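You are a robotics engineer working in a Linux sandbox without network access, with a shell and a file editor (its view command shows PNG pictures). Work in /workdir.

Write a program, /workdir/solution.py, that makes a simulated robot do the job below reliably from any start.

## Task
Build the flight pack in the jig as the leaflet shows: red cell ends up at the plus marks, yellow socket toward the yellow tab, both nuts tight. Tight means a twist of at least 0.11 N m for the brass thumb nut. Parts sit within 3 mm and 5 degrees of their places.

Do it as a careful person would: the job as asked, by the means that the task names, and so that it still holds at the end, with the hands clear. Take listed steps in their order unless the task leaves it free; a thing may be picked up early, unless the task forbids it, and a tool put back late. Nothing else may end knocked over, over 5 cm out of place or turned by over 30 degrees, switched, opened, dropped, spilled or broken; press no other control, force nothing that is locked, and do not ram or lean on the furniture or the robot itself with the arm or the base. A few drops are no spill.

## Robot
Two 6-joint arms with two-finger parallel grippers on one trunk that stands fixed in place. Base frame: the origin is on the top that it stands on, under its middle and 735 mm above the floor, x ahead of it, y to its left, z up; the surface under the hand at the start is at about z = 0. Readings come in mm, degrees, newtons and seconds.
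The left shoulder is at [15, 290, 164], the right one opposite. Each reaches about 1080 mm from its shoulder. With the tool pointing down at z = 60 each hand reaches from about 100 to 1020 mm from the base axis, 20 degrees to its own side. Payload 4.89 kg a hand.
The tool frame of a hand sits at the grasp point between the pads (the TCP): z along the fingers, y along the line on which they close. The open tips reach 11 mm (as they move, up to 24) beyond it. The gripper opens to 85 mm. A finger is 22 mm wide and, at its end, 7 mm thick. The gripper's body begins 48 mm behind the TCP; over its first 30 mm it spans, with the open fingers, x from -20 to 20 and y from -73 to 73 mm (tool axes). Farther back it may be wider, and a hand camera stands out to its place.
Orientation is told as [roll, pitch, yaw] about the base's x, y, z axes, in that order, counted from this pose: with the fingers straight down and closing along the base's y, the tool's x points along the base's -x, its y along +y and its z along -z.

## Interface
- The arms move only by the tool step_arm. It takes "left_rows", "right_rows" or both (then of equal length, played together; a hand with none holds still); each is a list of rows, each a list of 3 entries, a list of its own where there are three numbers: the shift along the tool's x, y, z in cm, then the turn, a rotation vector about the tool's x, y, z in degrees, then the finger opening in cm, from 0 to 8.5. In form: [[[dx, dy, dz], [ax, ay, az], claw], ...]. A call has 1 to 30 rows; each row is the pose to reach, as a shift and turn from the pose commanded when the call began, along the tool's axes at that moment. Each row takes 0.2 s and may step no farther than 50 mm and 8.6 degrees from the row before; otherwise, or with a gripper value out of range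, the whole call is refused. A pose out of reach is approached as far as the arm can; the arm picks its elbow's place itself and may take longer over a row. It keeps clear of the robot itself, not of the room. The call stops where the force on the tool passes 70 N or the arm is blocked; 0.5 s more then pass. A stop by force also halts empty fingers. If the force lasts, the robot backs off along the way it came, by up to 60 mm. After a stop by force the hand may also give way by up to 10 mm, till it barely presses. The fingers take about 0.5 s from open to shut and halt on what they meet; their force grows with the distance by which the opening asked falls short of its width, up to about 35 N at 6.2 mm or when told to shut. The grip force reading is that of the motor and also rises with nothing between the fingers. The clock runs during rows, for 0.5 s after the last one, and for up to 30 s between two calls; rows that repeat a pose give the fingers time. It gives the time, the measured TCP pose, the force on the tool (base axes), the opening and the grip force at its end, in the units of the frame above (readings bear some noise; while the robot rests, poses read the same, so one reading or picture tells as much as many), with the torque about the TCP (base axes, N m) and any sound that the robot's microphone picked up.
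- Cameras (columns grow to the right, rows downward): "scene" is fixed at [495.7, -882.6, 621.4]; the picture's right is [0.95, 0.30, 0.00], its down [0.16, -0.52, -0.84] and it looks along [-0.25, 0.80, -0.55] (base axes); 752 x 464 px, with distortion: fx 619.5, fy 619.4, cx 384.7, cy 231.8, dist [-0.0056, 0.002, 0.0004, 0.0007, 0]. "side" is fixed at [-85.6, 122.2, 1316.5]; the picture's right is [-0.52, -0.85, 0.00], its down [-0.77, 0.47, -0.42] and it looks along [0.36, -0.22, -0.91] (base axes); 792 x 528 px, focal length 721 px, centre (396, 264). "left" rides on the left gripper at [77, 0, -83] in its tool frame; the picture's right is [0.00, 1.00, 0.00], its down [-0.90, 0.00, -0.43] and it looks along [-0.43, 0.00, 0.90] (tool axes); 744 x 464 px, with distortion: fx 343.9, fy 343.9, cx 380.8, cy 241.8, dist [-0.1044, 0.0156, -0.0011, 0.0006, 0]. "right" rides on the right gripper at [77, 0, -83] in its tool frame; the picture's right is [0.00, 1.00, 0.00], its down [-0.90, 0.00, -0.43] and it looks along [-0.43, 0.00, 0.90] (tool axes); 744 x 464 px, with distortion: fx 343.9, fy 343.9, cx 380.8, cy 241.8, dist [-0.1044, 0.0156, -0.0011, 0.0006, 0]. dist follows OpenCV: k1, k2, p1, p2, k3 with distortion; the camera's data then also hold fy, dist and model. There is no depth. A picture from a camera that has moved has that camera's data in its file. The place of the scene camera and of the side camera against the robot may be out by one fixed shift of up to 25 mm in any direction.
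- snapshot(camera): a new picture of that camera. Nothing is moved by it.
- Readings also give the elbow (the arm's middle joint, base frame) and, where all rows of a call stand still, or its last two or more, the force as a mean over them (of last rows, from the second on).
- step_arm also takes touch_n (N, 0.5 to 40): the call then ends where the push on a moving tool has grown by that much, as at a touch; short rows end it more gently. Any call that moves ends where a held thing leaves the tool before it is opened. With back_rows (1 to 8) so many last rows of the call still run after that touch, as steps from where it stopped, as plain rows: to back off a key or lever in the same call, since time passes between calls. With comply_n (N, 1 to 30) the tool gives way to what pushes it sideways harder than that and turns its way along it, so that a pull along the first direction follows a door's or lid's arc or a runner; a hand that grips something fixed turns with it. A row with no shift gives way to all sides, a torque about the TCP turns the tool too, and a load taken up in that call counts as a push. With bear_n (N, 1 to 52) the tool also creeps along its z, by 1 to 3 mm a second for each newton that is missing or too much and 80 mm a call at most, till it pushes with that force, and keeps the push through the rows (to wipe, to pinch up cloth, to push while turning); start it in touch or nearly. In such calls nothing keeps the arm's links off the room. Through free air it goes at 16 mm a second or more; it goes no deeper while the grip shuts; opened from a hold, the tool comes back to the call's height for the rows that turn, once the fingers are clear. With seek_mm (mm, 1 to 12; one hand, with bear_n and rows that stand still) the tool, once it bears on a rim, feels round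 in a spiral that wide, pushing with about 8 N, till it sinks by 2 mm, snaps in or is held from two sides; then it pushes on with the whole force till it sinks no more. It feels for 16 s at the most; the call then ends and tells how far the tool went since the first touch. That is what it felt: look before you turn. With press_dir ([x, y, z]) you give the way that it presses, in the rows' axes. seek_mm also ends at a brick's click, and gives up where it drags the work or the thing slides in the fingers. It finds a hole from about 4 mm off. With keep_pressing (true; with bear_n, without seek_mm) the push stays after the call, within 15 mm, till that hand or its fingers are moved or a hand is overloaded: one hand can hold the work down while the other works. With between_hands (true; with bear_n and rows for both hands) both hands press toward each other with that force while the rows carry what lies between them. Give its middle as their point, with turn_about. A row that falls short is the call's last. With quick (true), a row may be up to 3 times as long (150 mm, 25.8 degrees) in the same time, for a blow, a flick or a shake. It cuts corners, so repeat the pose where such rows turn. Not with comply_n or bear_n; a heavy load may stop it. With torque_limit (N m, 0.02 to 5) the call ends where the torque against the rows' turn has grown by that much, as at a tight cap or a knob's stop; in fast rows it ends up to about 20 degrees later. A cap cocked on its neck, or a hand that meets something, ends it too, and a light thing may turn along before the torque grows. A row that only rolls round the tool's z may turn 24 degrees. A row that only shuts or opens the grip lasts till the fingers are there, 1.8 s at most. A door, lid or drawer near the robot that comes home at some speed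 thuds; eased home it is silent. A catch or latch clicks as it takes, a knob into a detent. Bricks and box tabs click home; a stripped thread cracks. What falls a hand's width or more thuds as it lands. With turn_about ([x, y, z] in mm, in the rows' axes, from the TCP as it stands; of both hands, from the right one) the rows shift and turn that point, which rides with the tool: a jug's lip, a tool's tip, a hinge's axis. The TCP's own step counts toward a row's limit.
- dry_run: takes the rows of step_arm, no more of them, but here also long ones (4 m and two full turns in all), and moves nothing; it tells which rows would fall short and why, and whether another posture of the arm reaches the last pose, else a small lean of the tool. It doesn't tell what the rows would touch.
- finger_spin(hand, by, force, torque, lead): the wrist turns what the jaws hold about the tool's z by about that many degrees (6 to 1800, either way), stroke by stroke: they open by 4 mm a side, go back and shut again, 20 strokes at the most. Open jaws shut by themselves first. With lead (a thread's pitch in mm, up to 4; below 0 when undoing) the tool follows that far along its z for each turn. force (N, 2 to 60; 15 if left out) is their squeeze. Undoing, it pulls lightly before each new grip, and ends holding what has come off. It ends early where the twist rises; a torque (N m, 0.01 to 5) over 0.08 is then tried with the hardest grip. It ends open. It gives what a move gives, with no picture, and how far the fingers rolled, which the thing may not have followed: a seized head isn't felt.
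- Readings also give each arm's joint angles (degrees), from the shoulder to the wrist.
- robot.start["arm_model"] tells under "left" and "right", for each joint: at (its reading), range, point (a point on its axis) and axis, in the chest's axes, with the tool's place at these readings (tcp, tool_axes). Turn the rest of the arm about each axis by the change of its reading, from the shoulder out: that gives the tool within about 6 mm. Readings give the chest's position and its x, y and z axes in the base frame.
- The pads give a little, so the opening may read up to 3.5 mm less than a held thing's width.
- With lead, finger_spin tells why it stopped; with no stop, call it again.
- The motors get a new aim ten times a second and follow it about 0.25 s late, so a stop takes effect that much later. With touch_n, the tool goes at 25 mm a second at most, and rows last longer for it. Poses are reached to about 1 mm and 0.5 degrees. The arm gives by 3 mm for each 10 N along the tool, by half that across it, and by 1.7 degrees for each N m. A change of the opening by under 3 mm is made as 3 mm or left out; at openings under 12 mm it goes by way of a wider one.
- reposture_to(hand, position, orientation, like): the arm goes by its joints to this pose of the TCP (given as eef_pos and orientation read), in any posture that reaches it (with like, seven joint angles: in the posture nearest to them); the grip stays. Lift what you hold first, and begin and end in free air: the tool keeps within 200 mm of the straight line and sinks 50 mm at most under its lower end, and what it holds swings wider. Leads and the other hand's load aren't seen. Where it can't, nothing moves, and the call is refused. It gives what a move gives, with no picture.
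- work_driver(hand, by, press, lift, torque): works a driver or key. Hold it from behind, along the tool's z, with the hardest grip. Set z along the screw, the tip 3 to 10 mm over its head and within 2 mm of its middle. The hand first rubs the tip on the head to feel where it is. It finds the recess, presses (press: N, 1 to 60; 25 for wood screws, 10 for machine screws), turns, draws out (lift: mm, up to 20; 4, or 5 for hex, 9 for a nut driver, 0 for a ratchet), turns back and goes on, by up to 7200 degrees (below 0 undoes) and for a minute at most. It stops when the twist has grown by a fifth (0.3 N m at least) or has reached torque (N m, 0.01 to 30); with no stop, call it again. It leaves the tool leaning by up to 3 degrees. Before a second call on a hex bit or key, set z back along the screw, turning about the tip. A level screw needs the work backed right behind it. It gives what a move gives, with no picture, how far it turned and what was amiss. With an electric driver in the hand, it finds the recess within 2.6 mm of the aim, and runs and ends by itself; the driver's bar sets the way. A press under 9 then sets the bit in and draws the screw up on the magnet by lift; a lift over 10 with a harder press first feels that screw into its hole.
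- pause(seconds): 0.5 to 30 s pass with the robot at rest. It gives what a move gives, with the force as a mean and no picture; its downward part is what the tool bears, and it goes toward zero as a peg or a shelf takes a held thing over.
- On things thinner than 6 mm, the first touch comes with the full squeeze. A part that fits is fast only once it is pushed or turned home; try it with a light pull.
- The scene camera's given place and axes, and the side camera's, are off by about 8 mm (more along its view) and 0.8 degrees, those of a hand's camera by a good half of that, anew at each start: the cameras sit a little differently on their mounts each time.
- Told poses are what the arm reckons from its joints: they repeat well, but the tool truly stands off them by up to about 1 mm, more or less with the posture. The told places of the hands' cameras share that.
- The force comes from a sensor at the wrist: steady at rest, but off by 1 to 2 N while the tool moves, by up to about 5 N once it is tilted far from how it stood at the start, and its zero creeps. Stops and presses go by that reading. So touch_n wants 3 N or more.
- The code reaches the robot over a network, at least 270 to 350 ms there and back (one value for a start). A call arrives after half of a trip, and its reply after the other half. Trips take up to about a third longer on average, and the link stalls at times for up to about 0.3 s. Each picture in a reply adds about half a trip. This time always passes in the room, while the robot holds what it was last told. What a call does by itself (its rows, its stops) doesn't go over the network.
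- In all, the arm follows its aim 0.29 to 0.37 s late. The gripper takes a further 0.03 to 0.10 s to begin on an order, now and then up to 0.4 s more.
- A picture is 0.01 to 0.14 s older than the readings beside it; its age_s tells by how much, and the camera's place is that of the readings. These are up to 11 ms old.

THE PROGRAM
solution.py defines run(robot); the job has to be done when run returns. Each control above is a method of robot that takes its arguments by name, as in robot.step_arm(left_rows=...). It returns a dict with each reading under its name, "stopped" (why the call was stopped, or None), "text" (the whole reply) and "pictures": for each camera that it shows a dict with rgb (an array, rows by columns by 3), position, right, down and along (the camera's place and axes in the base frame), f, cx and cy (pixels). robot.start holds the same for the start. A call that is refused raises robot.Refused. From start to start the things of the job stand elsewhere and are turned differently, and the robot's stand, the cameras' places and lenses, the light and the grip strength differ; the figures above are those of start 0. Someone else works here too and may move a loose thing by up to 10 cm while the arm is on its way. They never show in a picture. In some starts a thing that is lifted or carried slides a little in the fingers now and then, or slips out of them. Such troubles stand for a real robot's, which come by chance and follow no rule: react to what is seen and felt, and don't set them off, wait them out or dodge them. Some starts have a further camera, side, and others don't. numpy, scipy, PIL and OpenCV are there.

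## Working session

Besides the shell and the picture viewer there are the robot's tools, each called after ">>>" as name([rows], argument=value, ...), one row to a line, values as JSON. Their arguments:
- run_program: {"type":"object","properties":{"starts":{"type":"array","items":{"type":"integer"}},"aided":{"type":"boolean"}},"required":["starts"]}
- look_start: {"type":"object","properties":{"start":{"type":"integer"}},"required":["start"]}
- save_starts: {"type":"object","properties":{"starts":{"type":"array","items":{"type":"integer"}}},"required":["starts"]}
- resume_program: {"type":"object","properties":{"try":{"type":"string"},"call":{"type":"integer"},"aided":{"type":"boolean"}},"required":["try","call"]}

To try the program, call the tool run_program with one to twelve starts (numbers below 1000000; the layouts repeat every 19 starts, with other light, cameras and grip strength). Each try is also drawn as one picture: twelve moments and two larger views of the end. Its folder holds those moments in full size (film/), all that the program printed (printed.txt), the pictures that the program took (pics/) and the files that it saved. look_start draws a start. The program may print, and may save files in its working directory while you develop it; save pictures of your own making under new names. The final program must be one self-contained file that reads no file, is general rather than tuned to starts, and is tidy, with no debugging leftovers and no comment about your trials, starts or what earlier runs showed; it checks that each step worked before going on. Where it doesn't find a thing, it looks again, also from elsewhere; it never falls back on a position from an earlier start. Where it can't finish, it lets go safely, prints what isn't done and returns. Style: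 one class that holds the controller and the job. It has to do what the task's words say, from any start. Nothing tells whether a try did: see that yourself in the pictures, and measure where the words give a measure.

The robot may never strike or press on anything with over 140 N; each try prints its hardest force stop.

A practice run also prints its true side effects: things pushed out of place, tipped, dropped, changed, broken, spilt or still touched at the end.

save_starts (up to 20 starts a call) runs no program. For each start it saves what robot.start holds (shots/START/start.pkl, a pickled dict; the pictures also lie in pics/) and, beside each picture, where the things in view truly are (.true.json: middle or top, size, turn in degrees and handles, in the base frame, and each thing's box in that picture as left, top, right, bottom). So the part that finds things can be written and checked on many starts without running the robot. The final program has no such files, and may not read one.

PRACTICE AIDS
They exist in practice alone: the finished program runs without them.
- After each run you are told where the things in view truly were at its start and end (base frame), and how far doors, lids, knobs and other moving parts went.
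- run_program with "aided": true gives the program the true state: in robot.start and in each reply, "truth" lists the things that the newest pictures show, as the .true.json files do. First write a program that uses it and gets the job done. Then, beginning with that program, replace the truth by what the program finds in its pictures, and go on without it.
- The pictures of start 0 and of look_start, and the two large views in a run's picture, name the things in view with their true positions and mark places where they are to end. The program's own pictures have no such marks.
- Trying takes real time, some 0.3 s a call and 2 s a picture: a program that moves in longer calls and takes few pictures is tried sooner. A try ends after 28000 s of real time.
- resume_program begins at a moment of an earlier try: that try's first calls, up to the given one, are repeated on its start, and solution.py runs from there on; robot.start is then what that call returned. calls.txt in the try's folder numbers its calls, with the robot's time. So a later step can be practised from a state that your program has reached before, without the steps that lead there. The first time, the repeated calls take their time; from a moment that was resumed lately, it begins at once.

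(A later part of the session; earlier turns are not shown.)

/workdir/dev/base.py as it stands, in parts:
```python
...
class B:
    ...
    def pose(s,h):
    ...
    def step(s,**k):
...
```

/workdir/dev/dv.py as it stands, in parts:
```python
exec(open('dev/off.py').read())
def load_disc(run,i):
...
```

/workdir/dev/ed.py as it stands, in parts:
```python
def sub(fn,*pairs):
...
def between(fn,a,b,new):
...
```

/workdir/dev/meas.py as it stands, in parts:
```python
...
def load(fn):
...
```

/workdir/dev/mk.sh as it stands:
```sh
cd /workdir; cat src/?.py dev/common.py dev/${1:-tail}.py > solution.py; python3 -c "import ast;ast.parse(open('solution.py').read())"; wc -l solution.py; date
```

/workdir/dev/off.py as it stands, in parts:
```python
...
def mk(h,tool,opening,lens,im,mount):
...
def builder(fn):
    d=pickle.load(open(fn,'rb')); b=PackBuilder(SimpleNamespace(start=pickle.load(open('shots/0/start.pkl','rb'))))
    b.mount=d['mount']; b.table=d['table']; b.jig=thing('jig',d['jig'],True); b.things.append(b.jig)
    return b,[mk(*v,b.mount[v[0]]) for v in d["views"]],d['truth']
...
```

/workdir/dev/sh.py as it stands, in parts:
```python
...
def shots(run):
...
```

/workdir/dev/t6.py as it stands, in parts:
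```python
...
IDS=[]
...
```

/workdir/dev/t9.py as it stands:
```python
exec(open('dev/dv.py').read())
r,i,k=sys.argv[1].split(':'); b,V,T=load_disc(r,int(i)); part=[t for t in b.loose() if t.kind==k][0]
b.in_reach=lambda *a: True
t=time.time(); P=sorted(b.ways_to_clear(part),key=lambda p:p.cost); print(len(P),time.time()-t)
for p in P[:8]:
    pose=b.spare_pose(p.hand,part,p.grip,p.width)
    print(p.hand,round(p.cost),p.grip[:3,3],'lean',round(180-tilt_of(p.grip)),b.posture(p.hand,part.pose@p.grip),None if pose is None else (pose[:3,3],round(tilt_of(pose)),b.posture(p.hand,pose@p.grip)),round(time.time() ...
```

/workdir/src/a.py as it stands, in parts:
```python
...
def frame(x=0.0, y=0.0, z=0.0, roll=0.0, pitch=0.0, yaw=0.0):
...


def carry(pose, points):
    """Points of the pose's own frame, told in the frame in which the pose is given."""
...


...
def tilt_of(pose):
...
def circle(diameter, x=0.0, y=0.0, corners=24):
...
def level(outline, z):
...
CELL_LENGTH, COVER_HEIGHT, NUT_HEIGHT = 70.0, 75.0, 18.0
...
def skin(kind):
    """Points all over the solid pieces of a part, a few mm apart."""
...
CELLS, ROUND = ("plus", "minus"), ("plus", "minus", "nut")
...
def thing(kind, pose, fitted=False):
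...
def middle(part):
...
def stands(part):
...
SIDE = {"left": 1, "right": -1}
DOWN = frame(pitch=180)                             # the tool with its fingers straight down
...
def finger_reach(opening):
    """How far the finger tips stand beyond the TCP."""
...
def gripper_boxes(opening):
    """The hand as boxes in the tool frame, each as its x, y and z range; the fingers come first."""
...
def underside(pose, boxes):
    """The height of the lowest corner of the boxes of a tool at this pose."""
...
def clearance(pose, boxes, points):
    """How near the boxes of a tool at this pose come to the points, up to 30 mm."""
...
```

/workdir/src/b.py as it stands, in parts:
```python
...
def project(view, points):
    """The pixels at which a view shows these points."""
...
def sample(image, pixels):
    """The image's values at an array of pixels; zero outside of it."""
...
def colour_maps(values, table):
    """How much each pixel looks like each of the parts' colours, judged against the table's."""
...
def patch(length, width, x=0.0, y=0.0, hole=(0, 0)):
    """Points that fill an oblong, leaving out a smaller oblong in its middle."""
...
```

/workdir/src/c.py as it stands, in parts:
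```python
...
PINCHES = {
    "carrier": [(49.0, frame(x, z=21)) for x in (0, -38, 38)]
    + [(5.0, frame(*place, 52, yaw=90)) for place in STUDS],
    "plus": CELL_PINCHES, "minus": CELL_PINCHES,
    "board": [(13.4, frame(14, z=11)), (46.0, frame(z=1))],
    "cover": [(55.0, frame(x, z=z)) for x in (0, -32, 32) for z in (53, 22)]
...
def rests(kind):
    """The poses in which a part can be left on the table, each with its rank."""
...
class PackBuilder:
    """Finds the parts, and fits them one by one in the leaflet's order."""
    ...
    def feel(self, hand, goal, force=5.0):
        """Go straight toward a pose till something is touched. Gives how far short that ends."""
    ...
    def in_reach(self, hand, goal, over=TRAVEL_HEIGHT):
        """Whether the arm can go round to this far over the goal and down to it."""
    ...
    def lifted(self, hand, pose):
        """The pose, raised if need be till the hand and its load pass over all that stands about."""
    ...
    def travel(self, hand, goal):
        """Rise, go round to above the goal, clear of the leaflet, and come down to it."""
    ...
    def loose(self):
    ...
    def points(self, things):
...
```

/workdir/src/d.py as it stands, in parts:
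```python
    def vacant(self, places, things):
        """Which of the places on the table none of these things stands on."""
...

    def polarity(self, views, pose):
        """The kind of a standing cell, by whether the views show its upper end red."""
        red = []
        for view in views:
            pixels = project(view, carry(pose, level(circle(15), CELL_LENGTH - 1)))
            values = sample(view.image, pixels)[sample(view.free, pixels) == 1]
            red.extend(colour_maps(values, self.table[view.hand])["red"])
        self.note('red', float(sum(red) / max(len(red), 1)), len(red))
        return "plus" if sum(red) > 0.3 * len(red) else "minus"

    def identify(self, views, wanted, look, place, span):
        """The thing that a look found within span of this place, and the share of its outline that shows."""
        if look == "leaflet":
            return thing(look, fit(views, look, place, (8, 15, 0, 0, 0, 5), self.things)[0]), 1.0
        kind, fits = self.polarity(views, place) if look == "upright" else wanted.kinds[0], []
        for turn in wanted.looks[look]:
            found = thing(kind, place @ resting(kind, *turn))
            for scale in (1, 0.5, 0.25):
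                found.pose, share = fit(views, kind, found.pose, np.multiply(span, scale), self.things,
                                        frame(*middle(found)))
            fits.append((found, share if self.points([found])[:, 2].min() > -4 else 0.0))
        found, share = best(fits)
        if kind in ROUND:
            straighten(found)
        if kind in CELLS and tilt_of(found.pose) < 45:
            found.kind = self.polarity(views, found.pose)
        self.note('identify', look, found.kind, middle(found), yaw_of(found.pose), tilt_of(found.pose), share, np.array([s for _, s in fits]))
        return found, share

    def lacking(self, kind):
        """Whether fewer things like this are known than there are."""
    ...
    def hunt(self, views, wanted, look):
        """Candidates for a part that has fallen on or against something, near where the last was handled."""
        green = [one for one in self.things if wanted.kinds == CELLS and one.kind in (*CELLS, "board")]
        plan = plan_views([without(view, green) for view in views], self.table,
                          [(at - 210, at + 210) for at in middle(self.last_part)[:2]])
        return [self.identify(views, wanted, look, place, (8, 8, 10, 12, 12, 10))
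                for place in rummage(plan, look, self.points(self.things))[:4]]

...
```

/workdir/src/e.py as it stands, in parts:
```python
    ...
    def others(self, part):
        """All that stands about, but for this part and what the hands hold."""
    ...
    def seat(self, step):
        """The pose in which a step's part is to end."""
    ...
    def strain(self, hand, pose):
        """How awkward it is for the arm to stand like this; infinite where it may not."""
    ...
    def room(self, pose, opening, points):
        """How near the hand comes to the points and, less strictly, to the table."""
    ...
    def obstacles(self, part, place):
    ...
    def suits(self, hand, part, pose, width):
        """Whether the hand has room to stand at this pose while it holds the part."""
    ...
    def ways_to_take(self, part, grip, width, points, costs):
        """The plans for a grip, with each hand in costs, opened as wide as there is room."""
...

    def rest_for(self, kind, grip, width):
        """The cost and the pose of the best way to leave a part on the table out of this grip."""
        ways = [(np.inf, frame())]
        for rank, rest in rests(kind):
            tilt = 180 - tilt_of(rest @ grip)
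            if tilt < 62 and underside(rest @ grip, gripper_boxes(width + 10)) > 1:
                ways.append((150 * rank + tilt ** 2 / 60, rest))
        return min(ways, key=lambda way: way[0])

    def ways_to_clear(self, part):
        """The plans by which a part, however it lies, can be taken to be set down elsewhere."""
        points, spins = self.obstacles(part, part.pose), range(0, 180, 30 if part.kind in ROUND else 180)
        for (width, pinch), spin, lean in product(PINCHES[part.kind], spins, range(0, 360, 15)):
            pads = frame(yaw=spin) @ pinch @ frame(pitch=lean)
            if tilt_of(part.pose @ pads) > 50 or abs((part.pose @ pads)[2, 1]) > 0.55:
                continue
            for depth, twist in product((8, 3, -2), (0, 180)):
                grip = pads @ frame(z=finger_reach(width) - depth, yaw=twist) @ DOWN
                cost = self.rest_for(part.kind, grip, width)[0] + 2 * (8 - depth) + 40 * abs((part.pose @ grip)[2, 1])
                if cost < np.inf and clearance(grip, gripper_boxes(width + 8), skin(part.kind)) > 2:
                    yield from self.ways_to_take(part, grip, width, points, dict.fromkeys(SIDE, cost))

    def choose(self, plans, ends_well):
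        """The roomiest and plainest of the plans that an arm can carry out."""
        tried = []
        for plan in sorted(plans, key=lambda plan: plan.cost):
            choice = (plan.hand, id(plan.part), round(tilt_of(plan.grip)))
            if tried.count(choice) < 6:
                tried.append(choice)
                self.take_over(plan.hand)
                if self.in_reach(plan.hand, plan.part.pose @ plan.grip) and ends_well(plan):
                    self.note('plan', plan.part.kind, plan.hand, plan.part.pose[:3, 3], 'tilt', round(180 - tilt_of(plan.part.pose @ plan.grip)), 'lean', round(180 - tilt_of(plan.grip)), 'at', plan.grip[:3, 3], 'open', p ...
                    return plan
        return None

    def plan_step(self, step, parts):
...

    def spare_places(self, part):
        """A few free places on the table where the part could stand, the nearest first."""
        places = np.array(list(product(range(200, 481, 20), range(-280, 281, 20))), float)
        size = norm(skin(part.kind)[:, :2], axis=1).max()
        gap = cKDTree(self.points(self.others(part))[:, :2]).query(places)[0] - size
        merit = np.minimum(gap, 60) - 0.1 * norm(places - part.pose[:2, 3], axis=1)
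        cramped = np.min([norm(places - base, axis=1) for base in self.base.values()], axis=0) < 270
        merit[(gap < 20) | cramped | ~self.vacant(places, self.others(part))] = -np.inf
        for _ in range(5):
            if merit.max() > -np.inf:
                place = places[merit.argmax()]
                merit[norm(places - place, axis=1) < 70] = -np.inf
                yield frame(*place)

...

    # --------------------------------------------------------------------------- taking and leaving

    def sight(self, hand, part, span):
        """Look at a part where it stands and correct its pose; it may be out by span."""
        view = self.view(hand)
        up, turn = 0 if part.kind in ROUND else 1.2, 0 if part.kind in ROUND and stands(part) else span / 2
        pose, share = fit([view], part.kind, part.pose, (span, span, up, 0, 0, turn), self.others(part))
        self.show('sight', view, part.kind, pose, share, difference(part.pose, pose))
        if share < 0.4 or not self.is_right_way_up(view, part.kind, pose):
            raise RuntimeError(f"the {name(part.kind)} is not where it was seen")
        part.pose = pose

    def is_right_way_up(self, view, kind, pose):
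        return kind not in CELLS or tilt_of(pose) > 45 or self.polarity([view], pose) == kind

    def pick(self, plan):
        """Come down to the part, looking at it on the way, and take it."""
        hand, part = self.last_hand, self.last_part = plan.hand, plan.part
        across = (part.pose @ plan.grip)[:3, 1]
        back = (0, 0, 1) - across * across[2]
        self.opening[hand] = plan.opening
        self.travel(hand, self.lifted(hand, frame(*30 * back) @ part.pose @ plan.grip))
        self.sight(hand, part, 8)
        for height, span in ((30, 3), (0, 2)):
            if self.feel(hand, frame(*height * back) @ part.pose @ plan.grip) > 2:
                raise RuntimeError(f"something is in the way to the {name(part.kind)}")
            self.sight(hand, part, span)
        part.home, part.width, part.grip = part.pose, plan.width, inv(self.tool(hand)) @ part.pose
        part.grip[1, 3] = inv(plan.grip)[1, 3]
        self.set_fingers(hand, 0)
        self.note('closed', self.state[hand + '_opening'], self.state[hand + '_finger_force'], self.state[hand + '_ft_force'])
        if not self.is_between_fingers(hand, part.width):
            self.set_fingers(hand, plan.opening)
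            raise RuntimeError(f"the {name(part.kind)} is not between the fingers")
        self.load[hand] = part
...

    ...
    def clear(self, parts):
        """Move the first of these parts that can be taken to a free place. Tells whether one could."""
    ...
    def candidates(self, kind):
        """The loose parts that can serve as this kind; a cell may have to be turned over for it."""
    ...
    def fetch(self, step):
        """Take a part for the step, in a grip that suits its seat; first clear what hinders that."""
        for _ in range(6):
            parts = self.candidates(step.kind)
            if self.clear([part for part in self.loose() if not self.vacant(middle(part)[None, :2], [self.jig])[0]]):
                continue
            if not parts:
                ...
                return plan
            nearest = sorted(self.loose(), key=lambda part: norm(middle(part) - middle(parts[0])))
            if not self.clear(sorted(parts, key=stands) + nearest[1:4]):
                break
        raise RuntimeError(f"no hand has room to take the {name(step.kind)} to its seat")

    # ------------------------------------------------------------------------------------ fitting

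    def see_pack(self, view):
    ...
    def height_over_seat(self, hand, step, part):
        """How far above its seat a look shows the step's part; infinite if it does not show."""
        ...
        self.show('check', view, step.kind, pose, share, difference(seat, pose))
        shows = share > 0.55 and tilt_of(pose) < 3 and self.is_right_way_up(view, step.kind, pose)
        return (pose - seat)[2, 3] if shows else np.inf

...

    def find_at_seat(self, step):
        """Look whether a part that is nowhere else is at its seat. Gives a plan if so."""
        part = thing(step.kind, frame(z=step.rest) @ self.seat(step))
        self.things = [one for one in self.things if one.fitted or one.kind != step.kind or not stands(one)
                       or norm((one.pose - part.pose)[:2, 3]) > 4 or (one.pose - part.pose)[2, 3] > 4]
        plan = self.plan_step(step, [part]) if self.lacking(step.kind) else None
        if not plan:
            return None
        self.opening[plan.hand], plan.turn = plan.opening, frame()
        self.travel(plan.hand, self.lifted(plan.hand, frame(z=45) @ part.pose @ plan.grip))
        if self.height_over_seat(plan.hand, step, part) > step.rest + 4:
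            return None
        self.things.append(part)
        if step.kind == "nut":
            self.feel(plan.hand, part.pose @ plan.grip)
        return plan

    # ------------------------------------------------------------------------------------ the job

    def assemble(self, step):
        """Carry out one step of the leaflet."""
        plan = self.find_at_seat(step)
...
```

```bash
cd /workdir && python3 - <<'E'
exec(open('dev/ed.py').read())
between('d.py','    def polarity(self','    def identify(self','''    def tint(self, views, colour, points):
        """How much of a colour the views show at these points, from 0 to 1."""
        amounts = []
        for view in views:
            pixels = project(view, points)
            values = sample(view.image, pixels)[sample(view.free, pixels) == 1]
            amounts.extend(colour_maps(values, self.table[view.hand])[colour])
        self.note('red', colour, float(sum(amounts) / max(len(amounts), 1)), len(amounts))
        return sum(amounts) / max(len(amounts), 1)

    def polarity(self, views, pose):
        """The kind of a standing cell, by whether the views show its upper end red."""
        red = self.tint(views, "red", carry(pose, level(circle(15), CELL_LENGTH - 1)))
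        return "plus" if red > 0.3 else "minus"

    def colours_agree(self, views, kind, pose):
        """Whether a cell's red end, or the board's yellow socket, shows as it should in this pose."""
        if kind == "board" and tilt_of(pose) > 90:
            return self.tint(views, "yellow", carry(pose, level(patch(56, 10), 0))) < 0.08
        if kind == "board":
            return self.tint(views, "yellow", carry(pose, level(patch(20, 8, 14), 14))) > 0.3
        return kind not in CELLS or tilt_of(pose) > 45 or self.polarity(views, pose) == kind

''')
sub('d.py','''            fits.append((found, share if self.points([found])[:, 2].min() > -4 else 0.0))
''','''            possible = self.points([found])[:, 2].min() > -4 and (
                kind in CELLS or self.colours_agree(views, kind, found.pose))
            fits.append((found, share * possible))
''')
between('e.py','    def is_right_way_up(self','    def pick(self','')
sub('e.py','''if share < 0.4 or not self.is_right_way_up(view, part.kind, pose):''','''if share < (0.4 if stands(part) else 0.3) or not self.colours_agree([view], part.kind, pose):''',
'self.is_right_way_up(view, step.kind, pose)','self.colours_agree([view], step.kind, pose)')
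E
cat > dev/t10.py <<'E'
exec(open('dev/off.py').read())
for f in sorted(glob.glob('runs/0[12]*/shots.pkl'))[-34:]:
    S=[s for s in pickle.load(open(f,'rb')) if s['kind']=='board' and s['tag'] in('sight','check')]
    try: d=pickle.load(open(f.replace('shots','disc'),'rb'))[0]
    except Exception: continue
    b=PackBuilder(SimpleNamespace(start=pickle.load(open('shots/0/start.pkl','rb')))); b.table=d['table']; o=[]
    for s in S[:8]:
        h,t,op,l,p=s['view']; v=mk(h,t,op,l,cv2.imdecode(p,1),s['mount'])
        o.append(f"{s['tag'][0]}{b.tint([v],'yellow',carry(s['pose'],level(patch(20,8,14),14))):.2f}/{b.tint([v],'yellow',carry(s['pose'],level(patch(56,10),0))):.2f}")
    print(f[5:16],*o)
E
python3 dev/t10.py; (python3 dev/t6.py -v 024_3:9:board:330:-117 024_3:12:cover:420:-280 | grep -v " nut \| cover " > /tmp/o1 2>&1 &
python3 dev/t6.py -v 024_3:10:board:330:-117 024_3:11:nut:200:-60 | grep -v " nut \| cover " > /tmp/o2 2>&1; wait); cut -c1-230 /tmp/o1 /tmp/o2
```

```text
015_start0/ s0.99/0.46 s0.97/0.45 s0.96/0.45 c0.98/0.45
015_start1/ s1.00/0.55 s0.97/0.59 s0.96/0.63 c0.98/0.58
015_start11
017_start11
017_start2/ s0.98/0.46 s0.97/0.44 s0.95/0.43 c0.98/0.45
017_start4/ s0.99/0.54 s0.98/0.59 s0.96/0.62 c0.98/0.57
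017_start5/ s1.00/0.46 s0.99/0.45 s0.98/0.45 c1.00/0.46
017_start7/ s1.00/0.56 s0.99/0.60 s0.98/0.63 c1.00/0.58
019_start10 s0.84/0.40 s0.97/0.45 s0.96/0.44 c0.95/0.45
019_start11
019_start3/ s1.00/0.56 s0.98/0.60 s0.98/0.64 c0.99/0.57 c0.99/0.78
019_start6/ s1.00/0.46 s0.96/0.45 s0.93/0.43 c0.98/0.45
019_start8/ s1.00/0.56 s0.99/0.61 s0.97/0.64 c0.99/0.59
019_start9/ s1.00/0.56 s0.99/0.60 s0.98/0.63 s1.00/0.59 s0.99/0.65 s0.99/0.73 c1.00/0.64 c1.00/0.56
020_start11
020_start12 s1.00/0.46 s0.97/0.45 s0.95/0.45 c0.99/0.45
020_start13
020_start14 s0.96/0.49 s0.97/0.55 s0.95/0.56 s0.96/0.49 s0.96/0.55 s0.95/0.56 c0.99/0.54
020_start15 s0.98/0.46 s0.98/0.46 s0.97/0.47 c0.95/0.45
020_start16 s1.00/0.56 s0.98/0.60 s0.97/0.65 c0.98/0.59
021_start11 s0.99/0.54 s0.98/0.59 s0.96/0.63 c0.98/0.57
021_start13 s0.69/0.42 s0.98/0.59 s0.96/0.62 c1.00/0.60
021_start14 s0.96/0.48 s0.96/0.55 s0.96/0.57 c0.99/0.54
021_start17 s1.00/0.55 s0.96/0.58 s0.95/0.61 c0.98/0.57
021_start18 s1.00/0.56 s0.97/0.60 s0.95/0.66 c0.98/0.60
022_start0/
022_start2/ s0.98/0.46 s0.98/0.45 s0.96/0.44 s1.00/0.47 s0.98/0.45 s0.96/0.45 c0.98/0.45
022_start3/
022_start4/ s1.00/0.55 s0.97/0.59 s0.96/0.61 s1.00/0.55 s0.98/0.60 s0.97/0.65 s1.00/0.55 s0.98/0.57
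024_start0/
024_start2/ s0.98/0.46 s0.98/0.45 s0.96/0.43 s1.00/0.46 s0.97/0.45 s0.96/0.45 c0.98/0.45
024_start3/ s1.00/0.56 s0.98/0.60 s0.97/0.63 s0.91/0.52 s0.85/0.54 s0.82/0.54 s1.00/0.47 s0.98/0.44
024_start4/ s1.00/0.54 s0.98/0.58 s0.96/0.62 s1.00/0.56 s0.98/0.59 s0.97/0.62 c0.98/0.58
     board board [ 329.05 -101.1    89.61] -90.08 0.56 0.71 [0.71 0.   0.  ]
     board board [ 333.06 -101.05   94.82] -90.12 62.75 0.39 [0.   0.39 0.  ]
     board board [ 334.97 -134.26   84.36] 75.04 116.76 0.0 [0. 0. 0.]
     board board [ 327.64 -101.3    93.06] -89.63 21.64 0.42 [0.42 0.   0.  ]
024_3:9:board:330:-117 13 True 77s cove:0/0 boar:1/-0 nut:1 nut:1 | c61 c35 c30 b71 b39/63 b0/117 b42/22 n82 n90
     board board [ 329.2  -126.22   89.28] 89.68 2.03 0.51 [0.51 0.   0.  ]
     board board [ 352.71 -116.35   78.79] 103.2 95.52 0.36 [0.36 0.   0.  ]
     board board [ 337.84 -106.96   92.81] -112.47 65.45 0.28 [0.28 0.   0.  ]
     board board [ 328.7  -129.3    91.55] -152.33 87.02 0.38 [0.38 0.   0.  ]
024_3:12:cover:420:-280 13 True 73s cove:0/-0 boar:28/180 nut:0 nut:1 | c79 c47 b51 b36/96 b28/65 b38/87 n80 n69
     board board [ 329.3  -100.88   89.06] -90.09 1.78 0.71 [0.71 0.   0.  ]
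     board board [317.14 -94.74 100.53] -77.52 81.6 0.35 [0.35 0.   0.  ]
     board board [ 319.42 -100.59   91.94] -76.84 22.05 0.35 [0.35 0.   0.32]
     board board [324.15 -97.31  94.49] -51.16 49.14 0.34 [0.34 0.   0.  ]
024_3:10:board:330:-117 13 True 78s cove:0/0 boar:1/-0 nut:0 nut:1 | c70 c38 c33 b71 b35/82 b35/22 b34/49 n80 n76 n0
     board board [ 328.63 -100.76   90.41] -90.21 2.81 0.75 [0.75 0.   0.  ]
     board board [ 309.03 -102.49  110.8 ] -89.23 90.63 0.43 [0.43 0.   0.  ]
     board board [329.99 -95.46  90.11] -81.62 52.7 0.34 [0.   0.34 0.  ]
     board board [ 328.01 -100.39   91.73] -84.5 9.96 0.39 [0.39 0.   0.  ]
024_3:11:nut:200:-60 13 True 75s cove:0/0 boar:1/-0 nut:1 nut:1 | c70 c34 b75 b43/91 b34/53 b39/10 n78 n79/90
```

```bash
cd /workdir && python3 - <<'E'
exec(open('dev/ed.py').read())
sub('d.py','self.points(self.things))[:4]]','self.points(self.things))[:6]]')
between('e.py','    def find_at_seat(self','    # ------------------------------------------------------------------------------------ the job','''    def find_at_seat(self, step):
        """Look whether a part that is nowhere else is at its seat. Gives a plan if so."""
        part, known = thing(step.kind, frame(z=step.rest) @ self.seat(step)), self.things
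        near = 0.35 * np.ptp(skin(step.kind)[:, 0])
        elsewhere = self.things = [one for one in known if one.fitted or one.kind != step.kind
                                   or norm(middle(one) - middle(part)) > near]
        plan = self.plan_step(step, [part]) if self.lacking(step.kind) else None
        self.things = known
        if not plan:
            return None
        self.opening[plan.hand], plan.turn = plan.opening, frame()
        self.travel(plan.hand, self.lifted(plan.hand, frame(z=45) @ part.pose @ plan.grip))
        self.things = elsewhere + [part]
        if self.height_over_seat(plan.hand, step, part) > step.rest + 4:
            self.things = known
            return None
        if step.kind == "nut":
            self.feel(plan.hand, part.pose @ plan.grip)
        return plan

''')
between('e.py','    def rest_for(self','    def choose(self','''    def rest_for(self, kind, grip, width):
        """The best way to leave a part on the table out of this grip: its rank, the tool's tilt, the pose."""
        ways = [(np.inf, 0.0, frame())]
        for rank, rest in rests(kind):
            tilt = 180 - tilt_of(rest @ grip)
            if tilt < 62 and underside(rest @ grip, gripper_boxes(width + 10)) > 1:
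                ways.append((rank, tilt, rest))
        return min(ways, key=lambda way: way[:2])

    def ways_to_clear(self, part, below=np.inf):
        """The plans by which a part, however it lies, can be taken to a rest of a rank below this one."""
        points, spins = self.obstacles(part, part.pose), range(0, 180, 30 if part.kind in ROUND else 180)
        for (width, pinch), spin, lean in product(PINCHES[part.kind], spins, range(0, 360, 15)):
            pads = frame(yaw=spin) @ pinch @ frame(pitch=lean)
            if tilt_of(part.pose @ pads) > 50 or abs((part.pose @ pads)[2, 1]) > 0.55:
                continue
            for depth, twist in product((8, 3, -2), (0, 180)):
                grip = pads @ frame(z=finger_reach(width) - depth, yaw=twist) @ DOWN
                rank, tilt, _ = self.rest_for(part.kind, grip, width)
                cost = 150 * rank + tilt ** 2 / 60 + 2 * (8 - depth) + 40 * abs((part.pose @ grip)[2, 1])
                if rank < below and clearance(grip, gripper_boxes(width + 8), skin(part.kind)) > 2:
                    yield from self.ways_to_take(part, grip, width, points, dict.fromkeys(SIDE, cost))

    def approach(self, plan, height):
        """The tool's pose on its way down to the plan's grip, square to the line on which the fingers close."""
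        pose = plan.part.pose @ plan.grip
        return frame(*height * ((0, 0, 1) - pose[:3, 1] * pose[2, 1])) @ pose

    def way_is_free(self, plan):
        points = self.obstacles(plan.part, plan.part.pose)
        return all(self.room(self.approach(plan, height), plan.opening, points) > 0.5 for height in (15, 30, 50, 75))

''')
sub('e.py','''            if tried.count(choice) < 6:
''','''            if tried.count(choice) < 6 and self.way_is_free(plan):
''',
'''        across = (part.pose @ plan.grip)[:3, 1]
        back = (0, 0, 1) - across * across[2]
''','',
'frame(*30 * back) @ part.pose @ plan.grip','self.approach(plan, 30)',
'frame(*height * back) @ part.pose @ plan.grip','self.approach(plan, height)')
between('e.py','    def spare_places(self','    # --------------------------------------------------------------------------- taking','''    def spare_places(self, part, rest):
        """A few free places on the table for the part, near it and near both arms if that can be."""
        places = np.array(list(product(range(180, 561, 20), range(-460, 461, 20))), float)
        size = norm(carry(rest, skin(part.kind))[:, :2], axis=1).max()
        gap = cKDTree(self.points(self.others(part))[:, :2]).query(places)[0] - size
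        radii = [norm(places - base, axis=1) for base in self.base.values()]
        merit = np.minimum(gap, 60) - 0.1 * norm(places - part.pose[:2, 3], axis=1) \\
            - 0.3 * np.maximum(np.max(radii, axis=0) - 720, 0)
        merit[(gap < 20) | (np.min(radii, axis=0) < 270) | ~self.vacant(places, self.others(part))] = -np.inf
        for _ in range(6):
            if merit.max() > -np.inf:
                place = places[merit.argmax()]
                merit[norm(places - place, axis=1) < 70] = -np.inf
                yield frame(*place)

    def leads_on(self, part, pose, rank):
        """Whether a part that is left in this pose is upright, or can be brought nearer to that."""
        before, part.pose = part.pose, pose
        possible = rank == 0 or any(self.strain(plan.hand, pose @ plan.grip) < 30 and self.way_is_free(plan)
                                    for plan in self.ways_to_clear(part, rank))
        part.pose = before
        return possible

    def spare_pose(self, hand, part, grip, width):
        """A pose in a free place in which the hand can leave the part out of this grip, if there is one.

        A part that is left lying is best stood up again if its top points away from the arm.
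        """
        rank, _, rest = self.rest_for(part.kind, grip, width)
        for place in self.spare_places(part, rest):
            away = (place[:2, 3] - self.base[hand]) / norm(place[:2, 3] - self.base[hand])
            poses = [place @ frame(yaw=yaw) @ rest for yaw in range(0, 360, 30)]
            poses = [pose for pose in poses if self.suits(hand, part, pose @ grip, width + 8)]
            poses.sort(key=lambda pose: self.strain(hand, pose @ grip) - 40 * min(0.3, pose[:2, 2] @ away))
            for pose in poses[:3]:
                if self.in_reach(hand, pose @ grip) and self.leads_on(part, pose, rank):
                    return pose
        return None

''')
sub('e.py','''        for _ in range(6):
            parts = self.candidates(step.kind)
''','''        moved = []
        for _ in range(6):
            parts = self.candidates(step.kind)
''','''            nearest = sorted(self.loose(), key=lambda part: norm(middle(part) - middle(parts[0])))
            if not self.clear(sorted(parts, key=stands) + nearest[1:4]):
                break
''','''            nearest = sorted(self.loose(), key=lambda part: norm(middle(part) - middle(parts[0])))
            neighbours = [part for part in nearest[1:4]
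                          if norm(middle(part) - middle(parts[0])) < 150 and id(part) not in moved]
            if not self.clear(sorted(parts, key=stands) + neighbours):
                break
            moved.append(id(self.last_part))
''')
E
python3 dev/t9.py 024_0:1:carrier; python3 dev/t9.py 024_2:11:nut;  python3 dev/t9.py 024_3:1:carrier; python3 dev/t9.py 022_4:5:cover; python3 dev/t9.py 024_3:4:minus
```

```text
20 0.733527660369873
left 92 [50.59  0.   33.59] lean 45 [ -8.88 318.45 103.13  -9.69 -46.95 -77.17] (array([320.67, 341.12,   0.  ]), 0, array([-36.83, 309.55,  33.59,   6.79,  44.59, -80.38])) 1
left 92 [50.59  0.   33.59] lean 45 [ -8.88 318.45 103.13  -9.69 -46.95 102.83] (array([320.67, 341.12,   0.  ]), 0, array([-36.83, 309.55,  33.59,   6.79,  44.59,  99.62])) 1
right 96 [50.59  0.   33.59] lean 45 [ 57.98 721.46 103.13  42.96 -23.13  22.56] (array([321.3 , 339.98,   0.  ]), 0, array([ 77.41, 761.01,  33.59, -12.3 , -43.64, -72.47])) 1
left 97 [50.59  0.   33.59] lean 45 [ -8.88 318.45 103.13  -9.69 -46.95 -77.17] (array([320.67, 341.12,   0.  ]), 0, array([-36.83, 309.55,  33.59,   6.79,  44.59, -80.38])) 1
left 97 [50.59  0.   33.59] lean 45 [ -8.88 318.45 103.13  -9.69 -46.95 102.83] (array([320.67, 341.12,   0.  ]), 0, array([-36.83, 309.55,  33.59,   6.79,  44.59,  99.62])) 1
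right 98 [50.59  0.   33.59] lean 45 [  57.98  721.46  103.13   42.96  -23.13 -157.44] (array([321.3 , 339.98,   0.  ]), 0, array([ 77.41, 761.01,  33.59, -12.3 , -43.64, 107.53])) 1
right 101 [50.59  0.   33.59] lean 45 [ 57.98 721.46 103.13  42.96 -23.13  22.56] (array([321.3 , 339.98,   0.  ]), 0, array([ 77.41, 761.01,  33.59, -12.3 , -43.64, -72.47])) 1
left 102 [54.12  0.   37.12] lean 45 [ -8.16 316.48 106.49  -8.92 -47.06 -78.21] (array([320.67, 341.12,   0.  ]), 0, array([-37.54, 311.39,  37.12,   7.48,  44.51, -79.39])) 1
584 1.9606635570526123
right 170 [-20.99   0.     9.  ] lean 90 [ 25.42 447.24  29.37  -0.     0.   -15.6 ] (array([ 395.47, -147.91,    8.38]), 90, array([ 22.7 , 440.35,  29.37,  -0.  ,  -0.  , -52.7 ])) 3
right 170 [-20.99   0.     9.  ] lean 90 [ 25.42 447.24  29.37  -0.     0.   -15.6 ] (array([ 395.47, -147.91,    8.38]), 90, array([ 22.7 , 440.35,  29.37,  -0.  ,  -0.  , -52.7 ])) 3
right 170 [-20.99   0.     9.  ] lean 90 [ 25.42 447.24  29.37  -0.     0.   -15.6 ] (array([ 395.47, -147.91,    8.38]), 90, array([ 22.7 , 440.35,  29.37,  -0.  ,   0.  , -52.7 ])) 4
right 170 [-20.99   0.     9.  ] lean 90 [ 25.42 447.24  29.37  -0.     0.   -15.6 ] (array([ 395.47, -147.91,    8.38]), 90, array([ 22.7 , 440.35,  29.37,  -0.  ,   0.  , -52.7 ])) 4
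right 170 [-20.99   0.     9.  ] lean 90 [ 25.42 447.24  29.37  -0.     0.   -15.6 ] (array([ 395.47, -147.91,    8.38]), 90, array([ 22.7 , 440.35,  29.37,  -0.  ,   0.  , -52.7 ])) 5
right 170 [-20.99   0.     9.  ] lean 90 [ 25.42 447.24  29.37  -0.     0.   -15.6 ] (array([ 395.47, -147.91,    8.38]), 90, array([ 22.7 , 440.35,  29.37,  -0.  ,  -0.  , -52.7 ])) 5
right 171 [-21.01   0.     5.  ] lean 90 [ 24.91 445.13  29.4   -0.     0.    74.91] (array([ 392.12, -144.59,    8.38]), 90, array([ 22.64, 436.39,  29.4 ,  -0.  ,   0.  ,   7.36])) 5
right 171 [-21.01   0.     9.  ] lean 90 [ 25.42 447.24  29.4   -0.     0.    74.4 ] (array([ 392.12, -144.59,    8.38]), 90, array([ 22.71, 440.33,  29.4 ,  -0.  ,   0.  ,   7.29])) 5
108 0.8588566780090332
left 100 [-43.6   13.72  59.92] lean 60 [-88.56 691.88  32.1   12.7   38.26 -70.  ] (array([ 179.36, -158.86,    0.  ]), 0, array([ -41.71,  518.73,   59.92,   28.52,  -55.31, -123.46])) 1
left 101 [-43.6   13.72  59.92] lean 60 [-88.56 691.88  32.1   12.7   38.26 110.  ] (array([ 180.67, -158.88,    0.  ]), 0, array([-52.81, 734.1 ,  59.92,  57.94, -19.62,  11.88])) 1
left 101 [43.6  13.72 59.92] lean 60 [-86.8  771.11  32.1   11.33  38.62 -72.2 ] (array([ 179.36, -158.86,    0.  ]), 0, array([ -44.37,  605.74,   59.92,   25.01,  -56.51, -119.22])) 1
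left 102 [43.6  13.72 59.92] lean 60 [-86.8  771.11  32.1   11.33  38.62 107.8 ] (array([ 181.14, -159.36,    0.  ]), 0, array([-67.28, 818.13,  59.92,  59.8 ,  -6.3 ,   3.65])) 1
left 105 [-43.6   13.72  59.92] lean 60 [-88.56 691.88  32.1   12.7   38.26 -70.  ] (array([ 179.36, -158.86,    0.  ]), 0, array([ -41.71,  518.73,   59.92,   28.52,  -55.31, -123.46])) 1
left 106 [-43.6   13.72  59.92] lean 60 [-88.56 691.88  32.1   12.7   38.26 110.  ] (array([ 180.67, -158.88,    0.  ]), 0, array([-52.81, 734.1 ,  59.92,  57.94, -19.62,  11.88])) 1
left 106 [43.6  13.72 59.92] lean 60 [-86.8  771.11  32.1   11.33  38.62 -72.2 ] (array([ 179.36, -158.86,    0.  ]), 0, array([ -44.37,  605.74,   59.92,   25.01,  -56.51, -119.22])) 1
left 107 [43.6  13.72 59.92] lean 60 [-86.8  771.11  32.1   11.33  38.62 107.8 ] (array([ 181.14, -159.36,    0.  ]), 0, array([-67.28, 818.13,  59.92,  59.8 ,  -6.3 ,   3.65])) 1
652 2.175832509994507
right 10 [-32.   0.  65.] lean 0 [ 13.12 371.44  65.    -0.    -0.   -49.56] (array([ 300.03, -259.93,    0.  ]), 0, array([  8.64, 262.49,  65.  ,  -0.  ,   0.  ,  -8.64])) 2
right 10 [-32.   0.  34.] lean 0 [ 13.12 371.44  34.    -0.    -0.   -49.56] (array([ 300.03, -259.93,    0.  ]), 0, array([  8.64, 262.49,  34.  ,  -0.  ,   0.  ,  -8.64])) 2
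right 10 [ 0.  0. 65.] lean 0 [  9.31 383.79  65.    -0.    -0.   -45.75] (array([ 300.03, -259.93,    0.  ]), 0, array([  7.58, 288.51,  65.  ,  -0.  ,   0.  ,  -7.58])) 2
right 10 [ 0.  0. 34.] lean 0 [  9.31 383.79  34.    -0.    -0.   -45.75] (array([ 300.03, -259.93,    0.  ]), 0, array([  7.58, 288.51,  34.  ,  -0.  ,   0.  ,  -7.58])) 2
right 10 [32.  0. 65.] lean 0 [  5.87 398.33  65.    -0.    -0.   -42.3 ] (array([ 300.03, -259.93,    0.  ]), 0, array([  6.75, 315.63,  65.  ,  -0.  ,   0.  ,  -6.75])) 3
right 10 [32.  0. 34.] lean 0 [  5.87 398.33  34.    -0.    -0.   -42.3 ] (array([ 300.03, -259.93,    0.  ]), 0, array([  6.75, 315.63,  34.  ,  -0.  ,   0.  ,  -6.75])) 3
right 11 [-32.   0.  65.] lean 0 [ 13.12 371.44  65.    -0.    -0.   130.44] (array([ 299.97, -260.07,    0.  ]), 0, array([  6.72, 315.51,  65.  ,  -0.  ,   0.  ,  -6.72])) 3
right 11 [-32.   0.  34.] lean 0 [ 13.12 371.44  34.    -0.    -0.   130.44] (array([ 299.97, -260.07,    0.  ]), 0, array([  6.72, 315.51,  34.  ,  -0.  ,   0.  ,  -6.72])) 3
2064 17.841662645339966
left 10 [ 0.   0.  57.9] lean 0 [-38.9  480.18  61.9   -0.     0.    -8.57] (array([199.9 ,  99.83,  -1.  ]), 0, array([-45.08, 349.4 ,  56.9 ,  -0.  ,   0.  , -14.92])) 18
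left 10 [ 0.   0.  71.9] lean 0 [-38.9  480.18  75.9   -0.     0.    -8.57] (array([199.9 ,  99.83,  -1.  ]), 0, array([-45.08, 349.4 ,  70.9 ,  -0.  ,   0.  , -14.92])) 18
left 10 [ 0.   0.  57.9] lean 0 [-38.9  480.18  61.9   -0.     0.    21.43] (array([199.83,  99.91,  -1.  ]), 0, array([-45.08, 349.3 ,  56.9 ,  -0.  ,   0.  , -14.92])) 18
left 10 [ 0.   0.  71.9] lean 0 [-38.9  480.18  75.9   -0.     0.    21.43] (array([199.83,  99.91,  -1.  ]), 0, array([-45.08, 349.3 ,  70.9 ,  -0.  ,   0.  , -14.92])) 18
right 10 [ 0.   0.  71.9] lean 0 [ 44.22 530.67  75.9   -0.     0.    -1.69] (array([200.  ,  99.81,  -1.  ]), 0, array([ 61.28, 538.33,  70.9 ,  -0.  ,   0.  ,  -1.28])) 18
left 10 [ 0.   0.  57.9] lean 0 [-38.9  480.18  61.9   -0.     0.   -38.57] (array([200.  ,  99.81,  -1.  ]), 0, array([-45.07, 349.46,  56.9 ,  -0.  ,   0.  , -14.93])) 18
left 10 [ 0.   0.  71.9] lean 0 [-38.9  480.18  75.9   -0.     0.   -38.57] (array([200.  ,  99.81,  -1.  ]), 0, array([-45.07, 349.46,  70.9 ,  -0.  ,   0.  , -14.93])) 19
left 11 [ 0.   0.  57.9] lean 0 [-38.9  480.18  61.9   -0.     0.    51.43] (array([199.81, 100.  ,  -1.  ]), 0, array([-45.07, 349.2 ,  56.9 ,  -0.  ,   0.  , -14.93])) 19
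```

```bash
cd /workdir && sed -i 's/^SEED=1/SEED=2/' dev/chaos.py && sh dev/mk.sh chaos
```

```text
1601 solution.py
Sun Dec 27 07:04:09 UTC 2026
```

>>> resume_program(try="024_start0", call=71, aided=true)

```text
start 0: the program ran to its end; ended at 1363 s after 682 calls; force stops 0; side effects: none; picture: runs/025_start0/film.png
truly, at the start (base frame, mm): black cell carrier middle [288.0, -265.0, 49.0], turned 127.0 degrees; green contact board middle [149.0, -167.0, 8.0], turned 29.0 degrees; orange pack cover middle [431.0, -348.0, 38.0], turned -137.0 degrees; green lithium cell middle [151.0, 109.0, 35.0], turned 49.0 degrees; green lithium cell middle [290.0, 135.0, 40.0], turned -40.0 degrees; green lithium cell middle [344.0, 160.0, 40.0], turned 89.0 degrees; green lithium cell middle [290.0, 83.0, 40.0], turned 60.0 degrees; green lithium cell middle [419.0, 198.0, 35.0], turned -68.0 degrees; green lithium cell middle [350.0, 83.0, 40.0], turned 160.0 degrees; brass thumb nut middle [91.0, -58.0, 9.0], turned -19.0 degrees; brass thumb nut middle [204.0, -83.0, 9.0], turned 125.0 degrees; leaflet middle [623.0, -3.0, 133.0], turned -82.0 degrees; blue cell stand middle [320.0, 135.0, 12.0], turned -90.0 degrees
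truly, at the end (base frame, mm): black cell carrier middle [223.0, 391.0, 21.0], turned -117.0 degrees; green contact board middle [149.0, -167.0, 8.0], turned 29.0 degrees; orange pack cover middle [431.0, -348.0, 38.0], turned -137.0 degrees; green lithium cell middle [151.0, 109.0, 35.0], turned 49.0 degrees; green lithium cell middle [290.0, 135.0, 40.0], turned -40.0 degrees; green lithium cell middle [344.0, 160.0, 40.0], turned 89.0 degrees; green lithium cell middle [290.0, 83.0, 40.0], turned 60.0 degrees; green lithium cell middle [419.0, 198.0, 35.0], turned -68.0 degrees; green lithium cell middle [350.0, 83.0, 40.0], turned 160.0 degrees; brass thumb nut middle [91.0, -58.0, 9.0], turned -19.0 degrees; brass thumb nut middle [204.0, -83.0, 9.0], turned 125.0 degrees
While fitting the carrier: no carrier is in sight.
While fitting the carrier: the carrier has slipped out of the fingers.
While fitting the carrier: no hand has room to take the carrier to its seat.
While fitting the carrier: no hand has room to take the carrier to its seat.
While fitting the carrier: no hand has room to take the carrier to its seat.
While fitting the carrier: no hand has room to take the carrier to its seat.
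While fitting the carrier: no hand has room to take the carrier to its seat.
Stopped because the carrier could not be fitted. Not fitted: carrier, red-up cell, red-up cell, red-up cell, red-down cell, red-down cell, red-down cell, board, cover, nut, nut.
```

>>> run_program(starts=[2,5,6,7], aided=true)

```text
start 2: the program ran to its end; ended at 1717 s after 728 calls; force stops 0; side effects: none; picture: runs/026_start2/film.png
truly, at the start (base frame, mm): black cell carrier middle [253.0, -118.0, 49.0], turned 7.0 degrees; green contact board middle [227.0, -223.0, 8.0], turned 70.0 degrees; orange pack cover middle [548.0, -292.0, 38.0], turned 173.0 degrees; green lithium cell middle [221.0, 408.0, 35.0], turned 132.0 degrees; green lithium cell middle [217.0, 292.0, 40.0], turned -50.0 degrees; green lithium cell middle [276.0, 281.0, 40.0], turned 0.0 degrees; green lithium cell middle [207.0, 241.0, 40.0], turned 50.0 degrees; green lithium cell middle [473.0, 413.0, 35.0], turned -58.0 degrees; green lithium cell middle [267.0, 230.0, 40.0], turned 150.0 degrees; brass thumb nut middle [276.0, 36.0, 9.0], turned 171.0 degrees; brass thumb nut middle [320.0, -49.0, 9.0], turned 70.0 degrees; leaflet middle [609.0, 157.0, 133.0], turned -87.0 degrees
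truly, at the end (base frame, mm): black cell carrier middle [380.0, 44.0, 61.0], turned -90.0 degrees; green contact board middle [227.0, -223.0, 8.0], turned 70.0 degrees; orange pack cover middle [548.0, -292.0, 38.0], turned 173.0 degrees; green lithium cell middle [369.0, 27.0, 52.0], turned 142.0 degrees; green lithium cell middle [392.0, 73.0, 52.0], turned -120.0 degrees; green lithium cell middle [392.0, 50.0, 52.0], turned -34.0 degrees; green lithium cell middle [369.0, 49.0, 52.0], turned -41.0 degrees; green lithium cell middle [368.0, 73.0, 52.0], turned -151.0 degrees; green lithium cell middle [240.0, 118.0, 35.0], turned 100.0 degrees; brass thumb nut middle [273.0, 36.0, 9.0], turned 177.0 degrees; brass thumb nut middle [317.0, -51.0, 9.0], turned 70.0 degrees
While fitting the carrier: the carrier has slipped out of the fingers.
While fitting the red-down cell: the red-down cell has slipped out of the fingers.
While fitting the red-down cell: the red-down cell has slipped out of the fingers.
While fitting the red-down cell: the red-down cell has shifted too far in the fingers.
While fitting the red-down cell: the red-down cell has shifted too far in the fingers.
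While fitting the red-down cell: the red-down cell has shifted too far in the fingers.
While fitting the red-down cell: the red-down cell has shifted too far in the fingers.
While fitting the red-down cell: the red-down cell has shifted too far in the fingers.
While fitting the red-down cell: the red-down cell has slipped out of the fingers.
Stopped because the red-down cell could not be fitted. Not fitted: red-down cell, red-down cell, board, cover, nut, nut.

start 5: the program ran to its end; ended at 1558 s after 677 calls; force stops 0; side effects: none; picture: runs/026_start5/film.png
truly, at the start (base frame, mm): black cell carrier middle [123.0, -185.0, 49.0], turned -167.0 degrees; green contact board middle [433.0, -153.0, 8.0], turned -17.0 degrees; orange pack cover middle [282.0, -183.0, 38.0], turned -89.0 degrees; green lithium cell middle [254.0, 445.0, 35.0], turned -128.0 degrees; green lithium cell middle [233.0, 299.0, 40.0], turned -38.0 degrees; green lithium cell middle [478.0, 361.0, 35.0], turned 130.0 degrees; green lithium cell middle [235.0, 247.0, 40.0], turned 62.0 degrees; green lithium cell middle [360.0, 359.0, 35.0], turned -48.0 degrees; green lithium cell middle [295.0, 249.0, 40.0], turned 162.0 degrees; brass thumb nut middle [195.0, 107.0, 9.0], turned -155.0 degrees; brass thumb nut middle [315.0, 61.0, 9.0], turned -136.0 degrees; leaflet middle [650.0, 4.0, 133.0], turned -79.0 degrees; blue cell stand middle [263.0, 300.0, 12.0], turned -88.0 degrees
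truly, at the end (base frame, mm): 
While fitting the carrier: the carrier has slipped out of the fingers.
While fitting the red-down cell: the red-down cell has slipped out of the fingers.
While fitting the red-down cell: the red-down cell has shifted too far in the fingers.
While fitting the red-down cell: the red-down cell has shifted too far in the fingers.
While fitting the red-down cell: the red-down cell has shifted too far in the fingers.
While fitting the red-down cell: the red-down cell has shifted too far in the fingers.
While fitting the red-down cell: the red-down cell has shifted too far in the fingers.
While fitting the red-down cell: the red-down cell has shifted too far in the fingers.
Stopped because the red-down cell could not be fitted. Not fitted: red-down cell, red-down cell, red-down cell, board, cover, nut, nut.

start 6: the program ran to its end; ended at 1940 s after 861 calls; force stops 0; side effects: none; picture: runs/026_start6/film.png
truly, at the start (base frame, mm): black cell carrier middle [105.0, -144.0, 49.0], turned 103.0 degrees; green contact board middle [271.0, -176.0, 8.0], turned 15.0 degrees; orange pack cover middle [376.0, -217.0, 38.0], turned 91.0 degrees; green lithium cell middle [178.0, 165.0, 35.0], turned 165.0 degrees; green lithium cell middle [306.0, 160.0, 40.0], turned -39.0 degrees; green lithium cell middle [502.0, 142.0, 35.0], turned 54.0 degrees; green lithium cell middle [308.0, 108.0, 40.0], turned 61.0 degrees; green lithium cell middle [542.0, 239.0, 35.0], turned -27.0 degrees; green lithium cell middle [368.0, 109.0, 40.0], turned 161.0 degrees; brass thumb nut middle [261.0, 57.0, 9.0], turned 155.0 degrees; brass thumb nut middle [302.0, 6.0, 9.0], turned -111.0 degrees; leaflet middle [660.0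, -158.0, 133.0], turned -75.0 degrees; blue cell stand middle [336.0, 161.0, 12.0], turned -89.0 degrees
truly, at the end (base frame, mm): black cell carrier middle [380.0, -56.0, 61.0], turned -90.0 degrees; green contact board middle [271.0, -176.0, 8.0], turned 15.0 degrees; orange pack cover middle [376.0, -217.0, 38.0], turned 91.0 degrees; green lithium cell middle [369.0, -73.0, 52.0], turned 96.0 degrees; green lithium cell middle [392.0, -27.0, 52.0], turned -56.0 degrees; green lithium cell middle [369.0, -27.0, 52.0], turned 1.0 degrees; green lithium cell middle [368.0, -50.0, 52.0], turned 52.0 degrees; green lithium cell middle [392.0, -50.0, 52.0], turned -71.0 degrees; green lithium cell middle [240.0, -61.0, 35.0], turned 166.0 degrees; brass thumb nut middle [261.0, 57.0, 9.0], turned 155.0 degrees; brass thumb nut middle [302.0, 6.0, 9.0], turned -111.0 degrees
While fitting the carrier: the carrier has slipped out of the fingers.
While fitting the red-up cell: the red-up cell has slipped out of the fingers.
While fitting the red-up cell: the red-up cell has slipped out of the fingers.
While fitting the red-down cell: the red-down cell has slipped out of the fingers.
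While fitting the red-down cell: the red-down cell has slipped out of the fingers.
While fitting the red-down cell: the red-down cell does not go in.
While fitting the red-down cell: the red-down cell does not go in.
While fitting the red-down cell: the red-down cell has shifted too far in the fingers.
While fitting the red-down cell: the red-down cell has shifted too far in the fingers.
While fitting the red-down cell: the red-down cell does not go in.
Stopped because the red-down cell could not be fitted. Not fitted: red-down cell, red-down cell, board, cover, nut, nut.

start 7: the program ran to its end; ended at 2370 s after 845 calls; force stops 0; side effects: flight cover was dropped, not set down; flight cell4 was dropped, not set down; flight carrier was dropped, not set down; flight cell1 was dropped, not set down; picture: runs/026_start7/film.png
truly, at the start (base frame, mm): black cell carrier middle [202.0, 81.0, 49.0], turned 126.0 degrees; green contact board middle [371.0, -157.0, 8.0], turned 155.0 degrees; orange pack cover middle [570.0, -241.0, 38.0], turned -62.0 degrees; green lithium cell middle [278.0, 325.0, 40.0], turned -126.0 degrees; green lithium cell middle [247.0, 282.0, 40.0], turned -76.0 degrees; green lithium cell middle [434.0, 179.0, 35.0], turned 72.0 degrees; green lithium cell middle [217.0, 240.0, 40.0], turned 24.0 degrees; green lithium cell middle [493.0, 299.0, 35.0], turned -59.0 degrees; green lithium cell middle [265.0, 205.0, 40.0], turned 124.0 degrees; brass thumb nut middle [386.0, 180.0, 9.0], turned 17.0 degrees; brass thumb nut middle [313.0, 144.0, 9.0], turned 53.0 degrees; leaflet middle [694.0, 132.0, 133.0], turned -85.0 degrees; blue cell stand middle [271.0, 265.0, 12.0], turned -126.0 degrees
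truly, at the end (base frame, mm): black cell carrier middle [380.0, 44.0, 61.0], turned -90.0 degrees; green contact board middle [380.0, 50.0, 95.0], turned -90.0 degrees; orange pack cover middle [380.0, 50.0, 61.0], turned -90.0 degrees; green lithium cell middle [368.0, 73.0, 52.0], turned 151.0 degrees; green lithium cell middle [391.0, 27.0, 52.0], turned 137.0 degrees; green lithium cell middle [392.0, 50.0, 52.0], turned 50.0 degrees; green lithium cell middle [368.0, 50.0, 52.0], turned -72.0 degrees; green lithium cell middle [368.0, 27.0, 52.0], turned 11.0 degrees; green lithium cell middle [392.0, 73.0, 52.0], turned 116.0 degrees; brass thumb nut middle [380.0, 93.0, 108.0], turned 28.0 degrees; brass thumb nut middle [380.0, 6.0, 108.0], turned -171.0 degrees
While fitting the carrier: the carrier has slipped out of the fingers.
While fitting the red-up cell: the red-up cell has slipped out of the fingers.
While fitting the red-down cell: the red-down cell has slipped out of the fingers.
While fitting the board: the board has slipped out of the fingers.
While fitting the cover: the cover has slipped out of the fingers.
While fitting the nut: the nut has slipped out of the fingers.
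While fitting the nut: the nut has slipped out of the fingers.
The pack is built and both nuts are tight.
```

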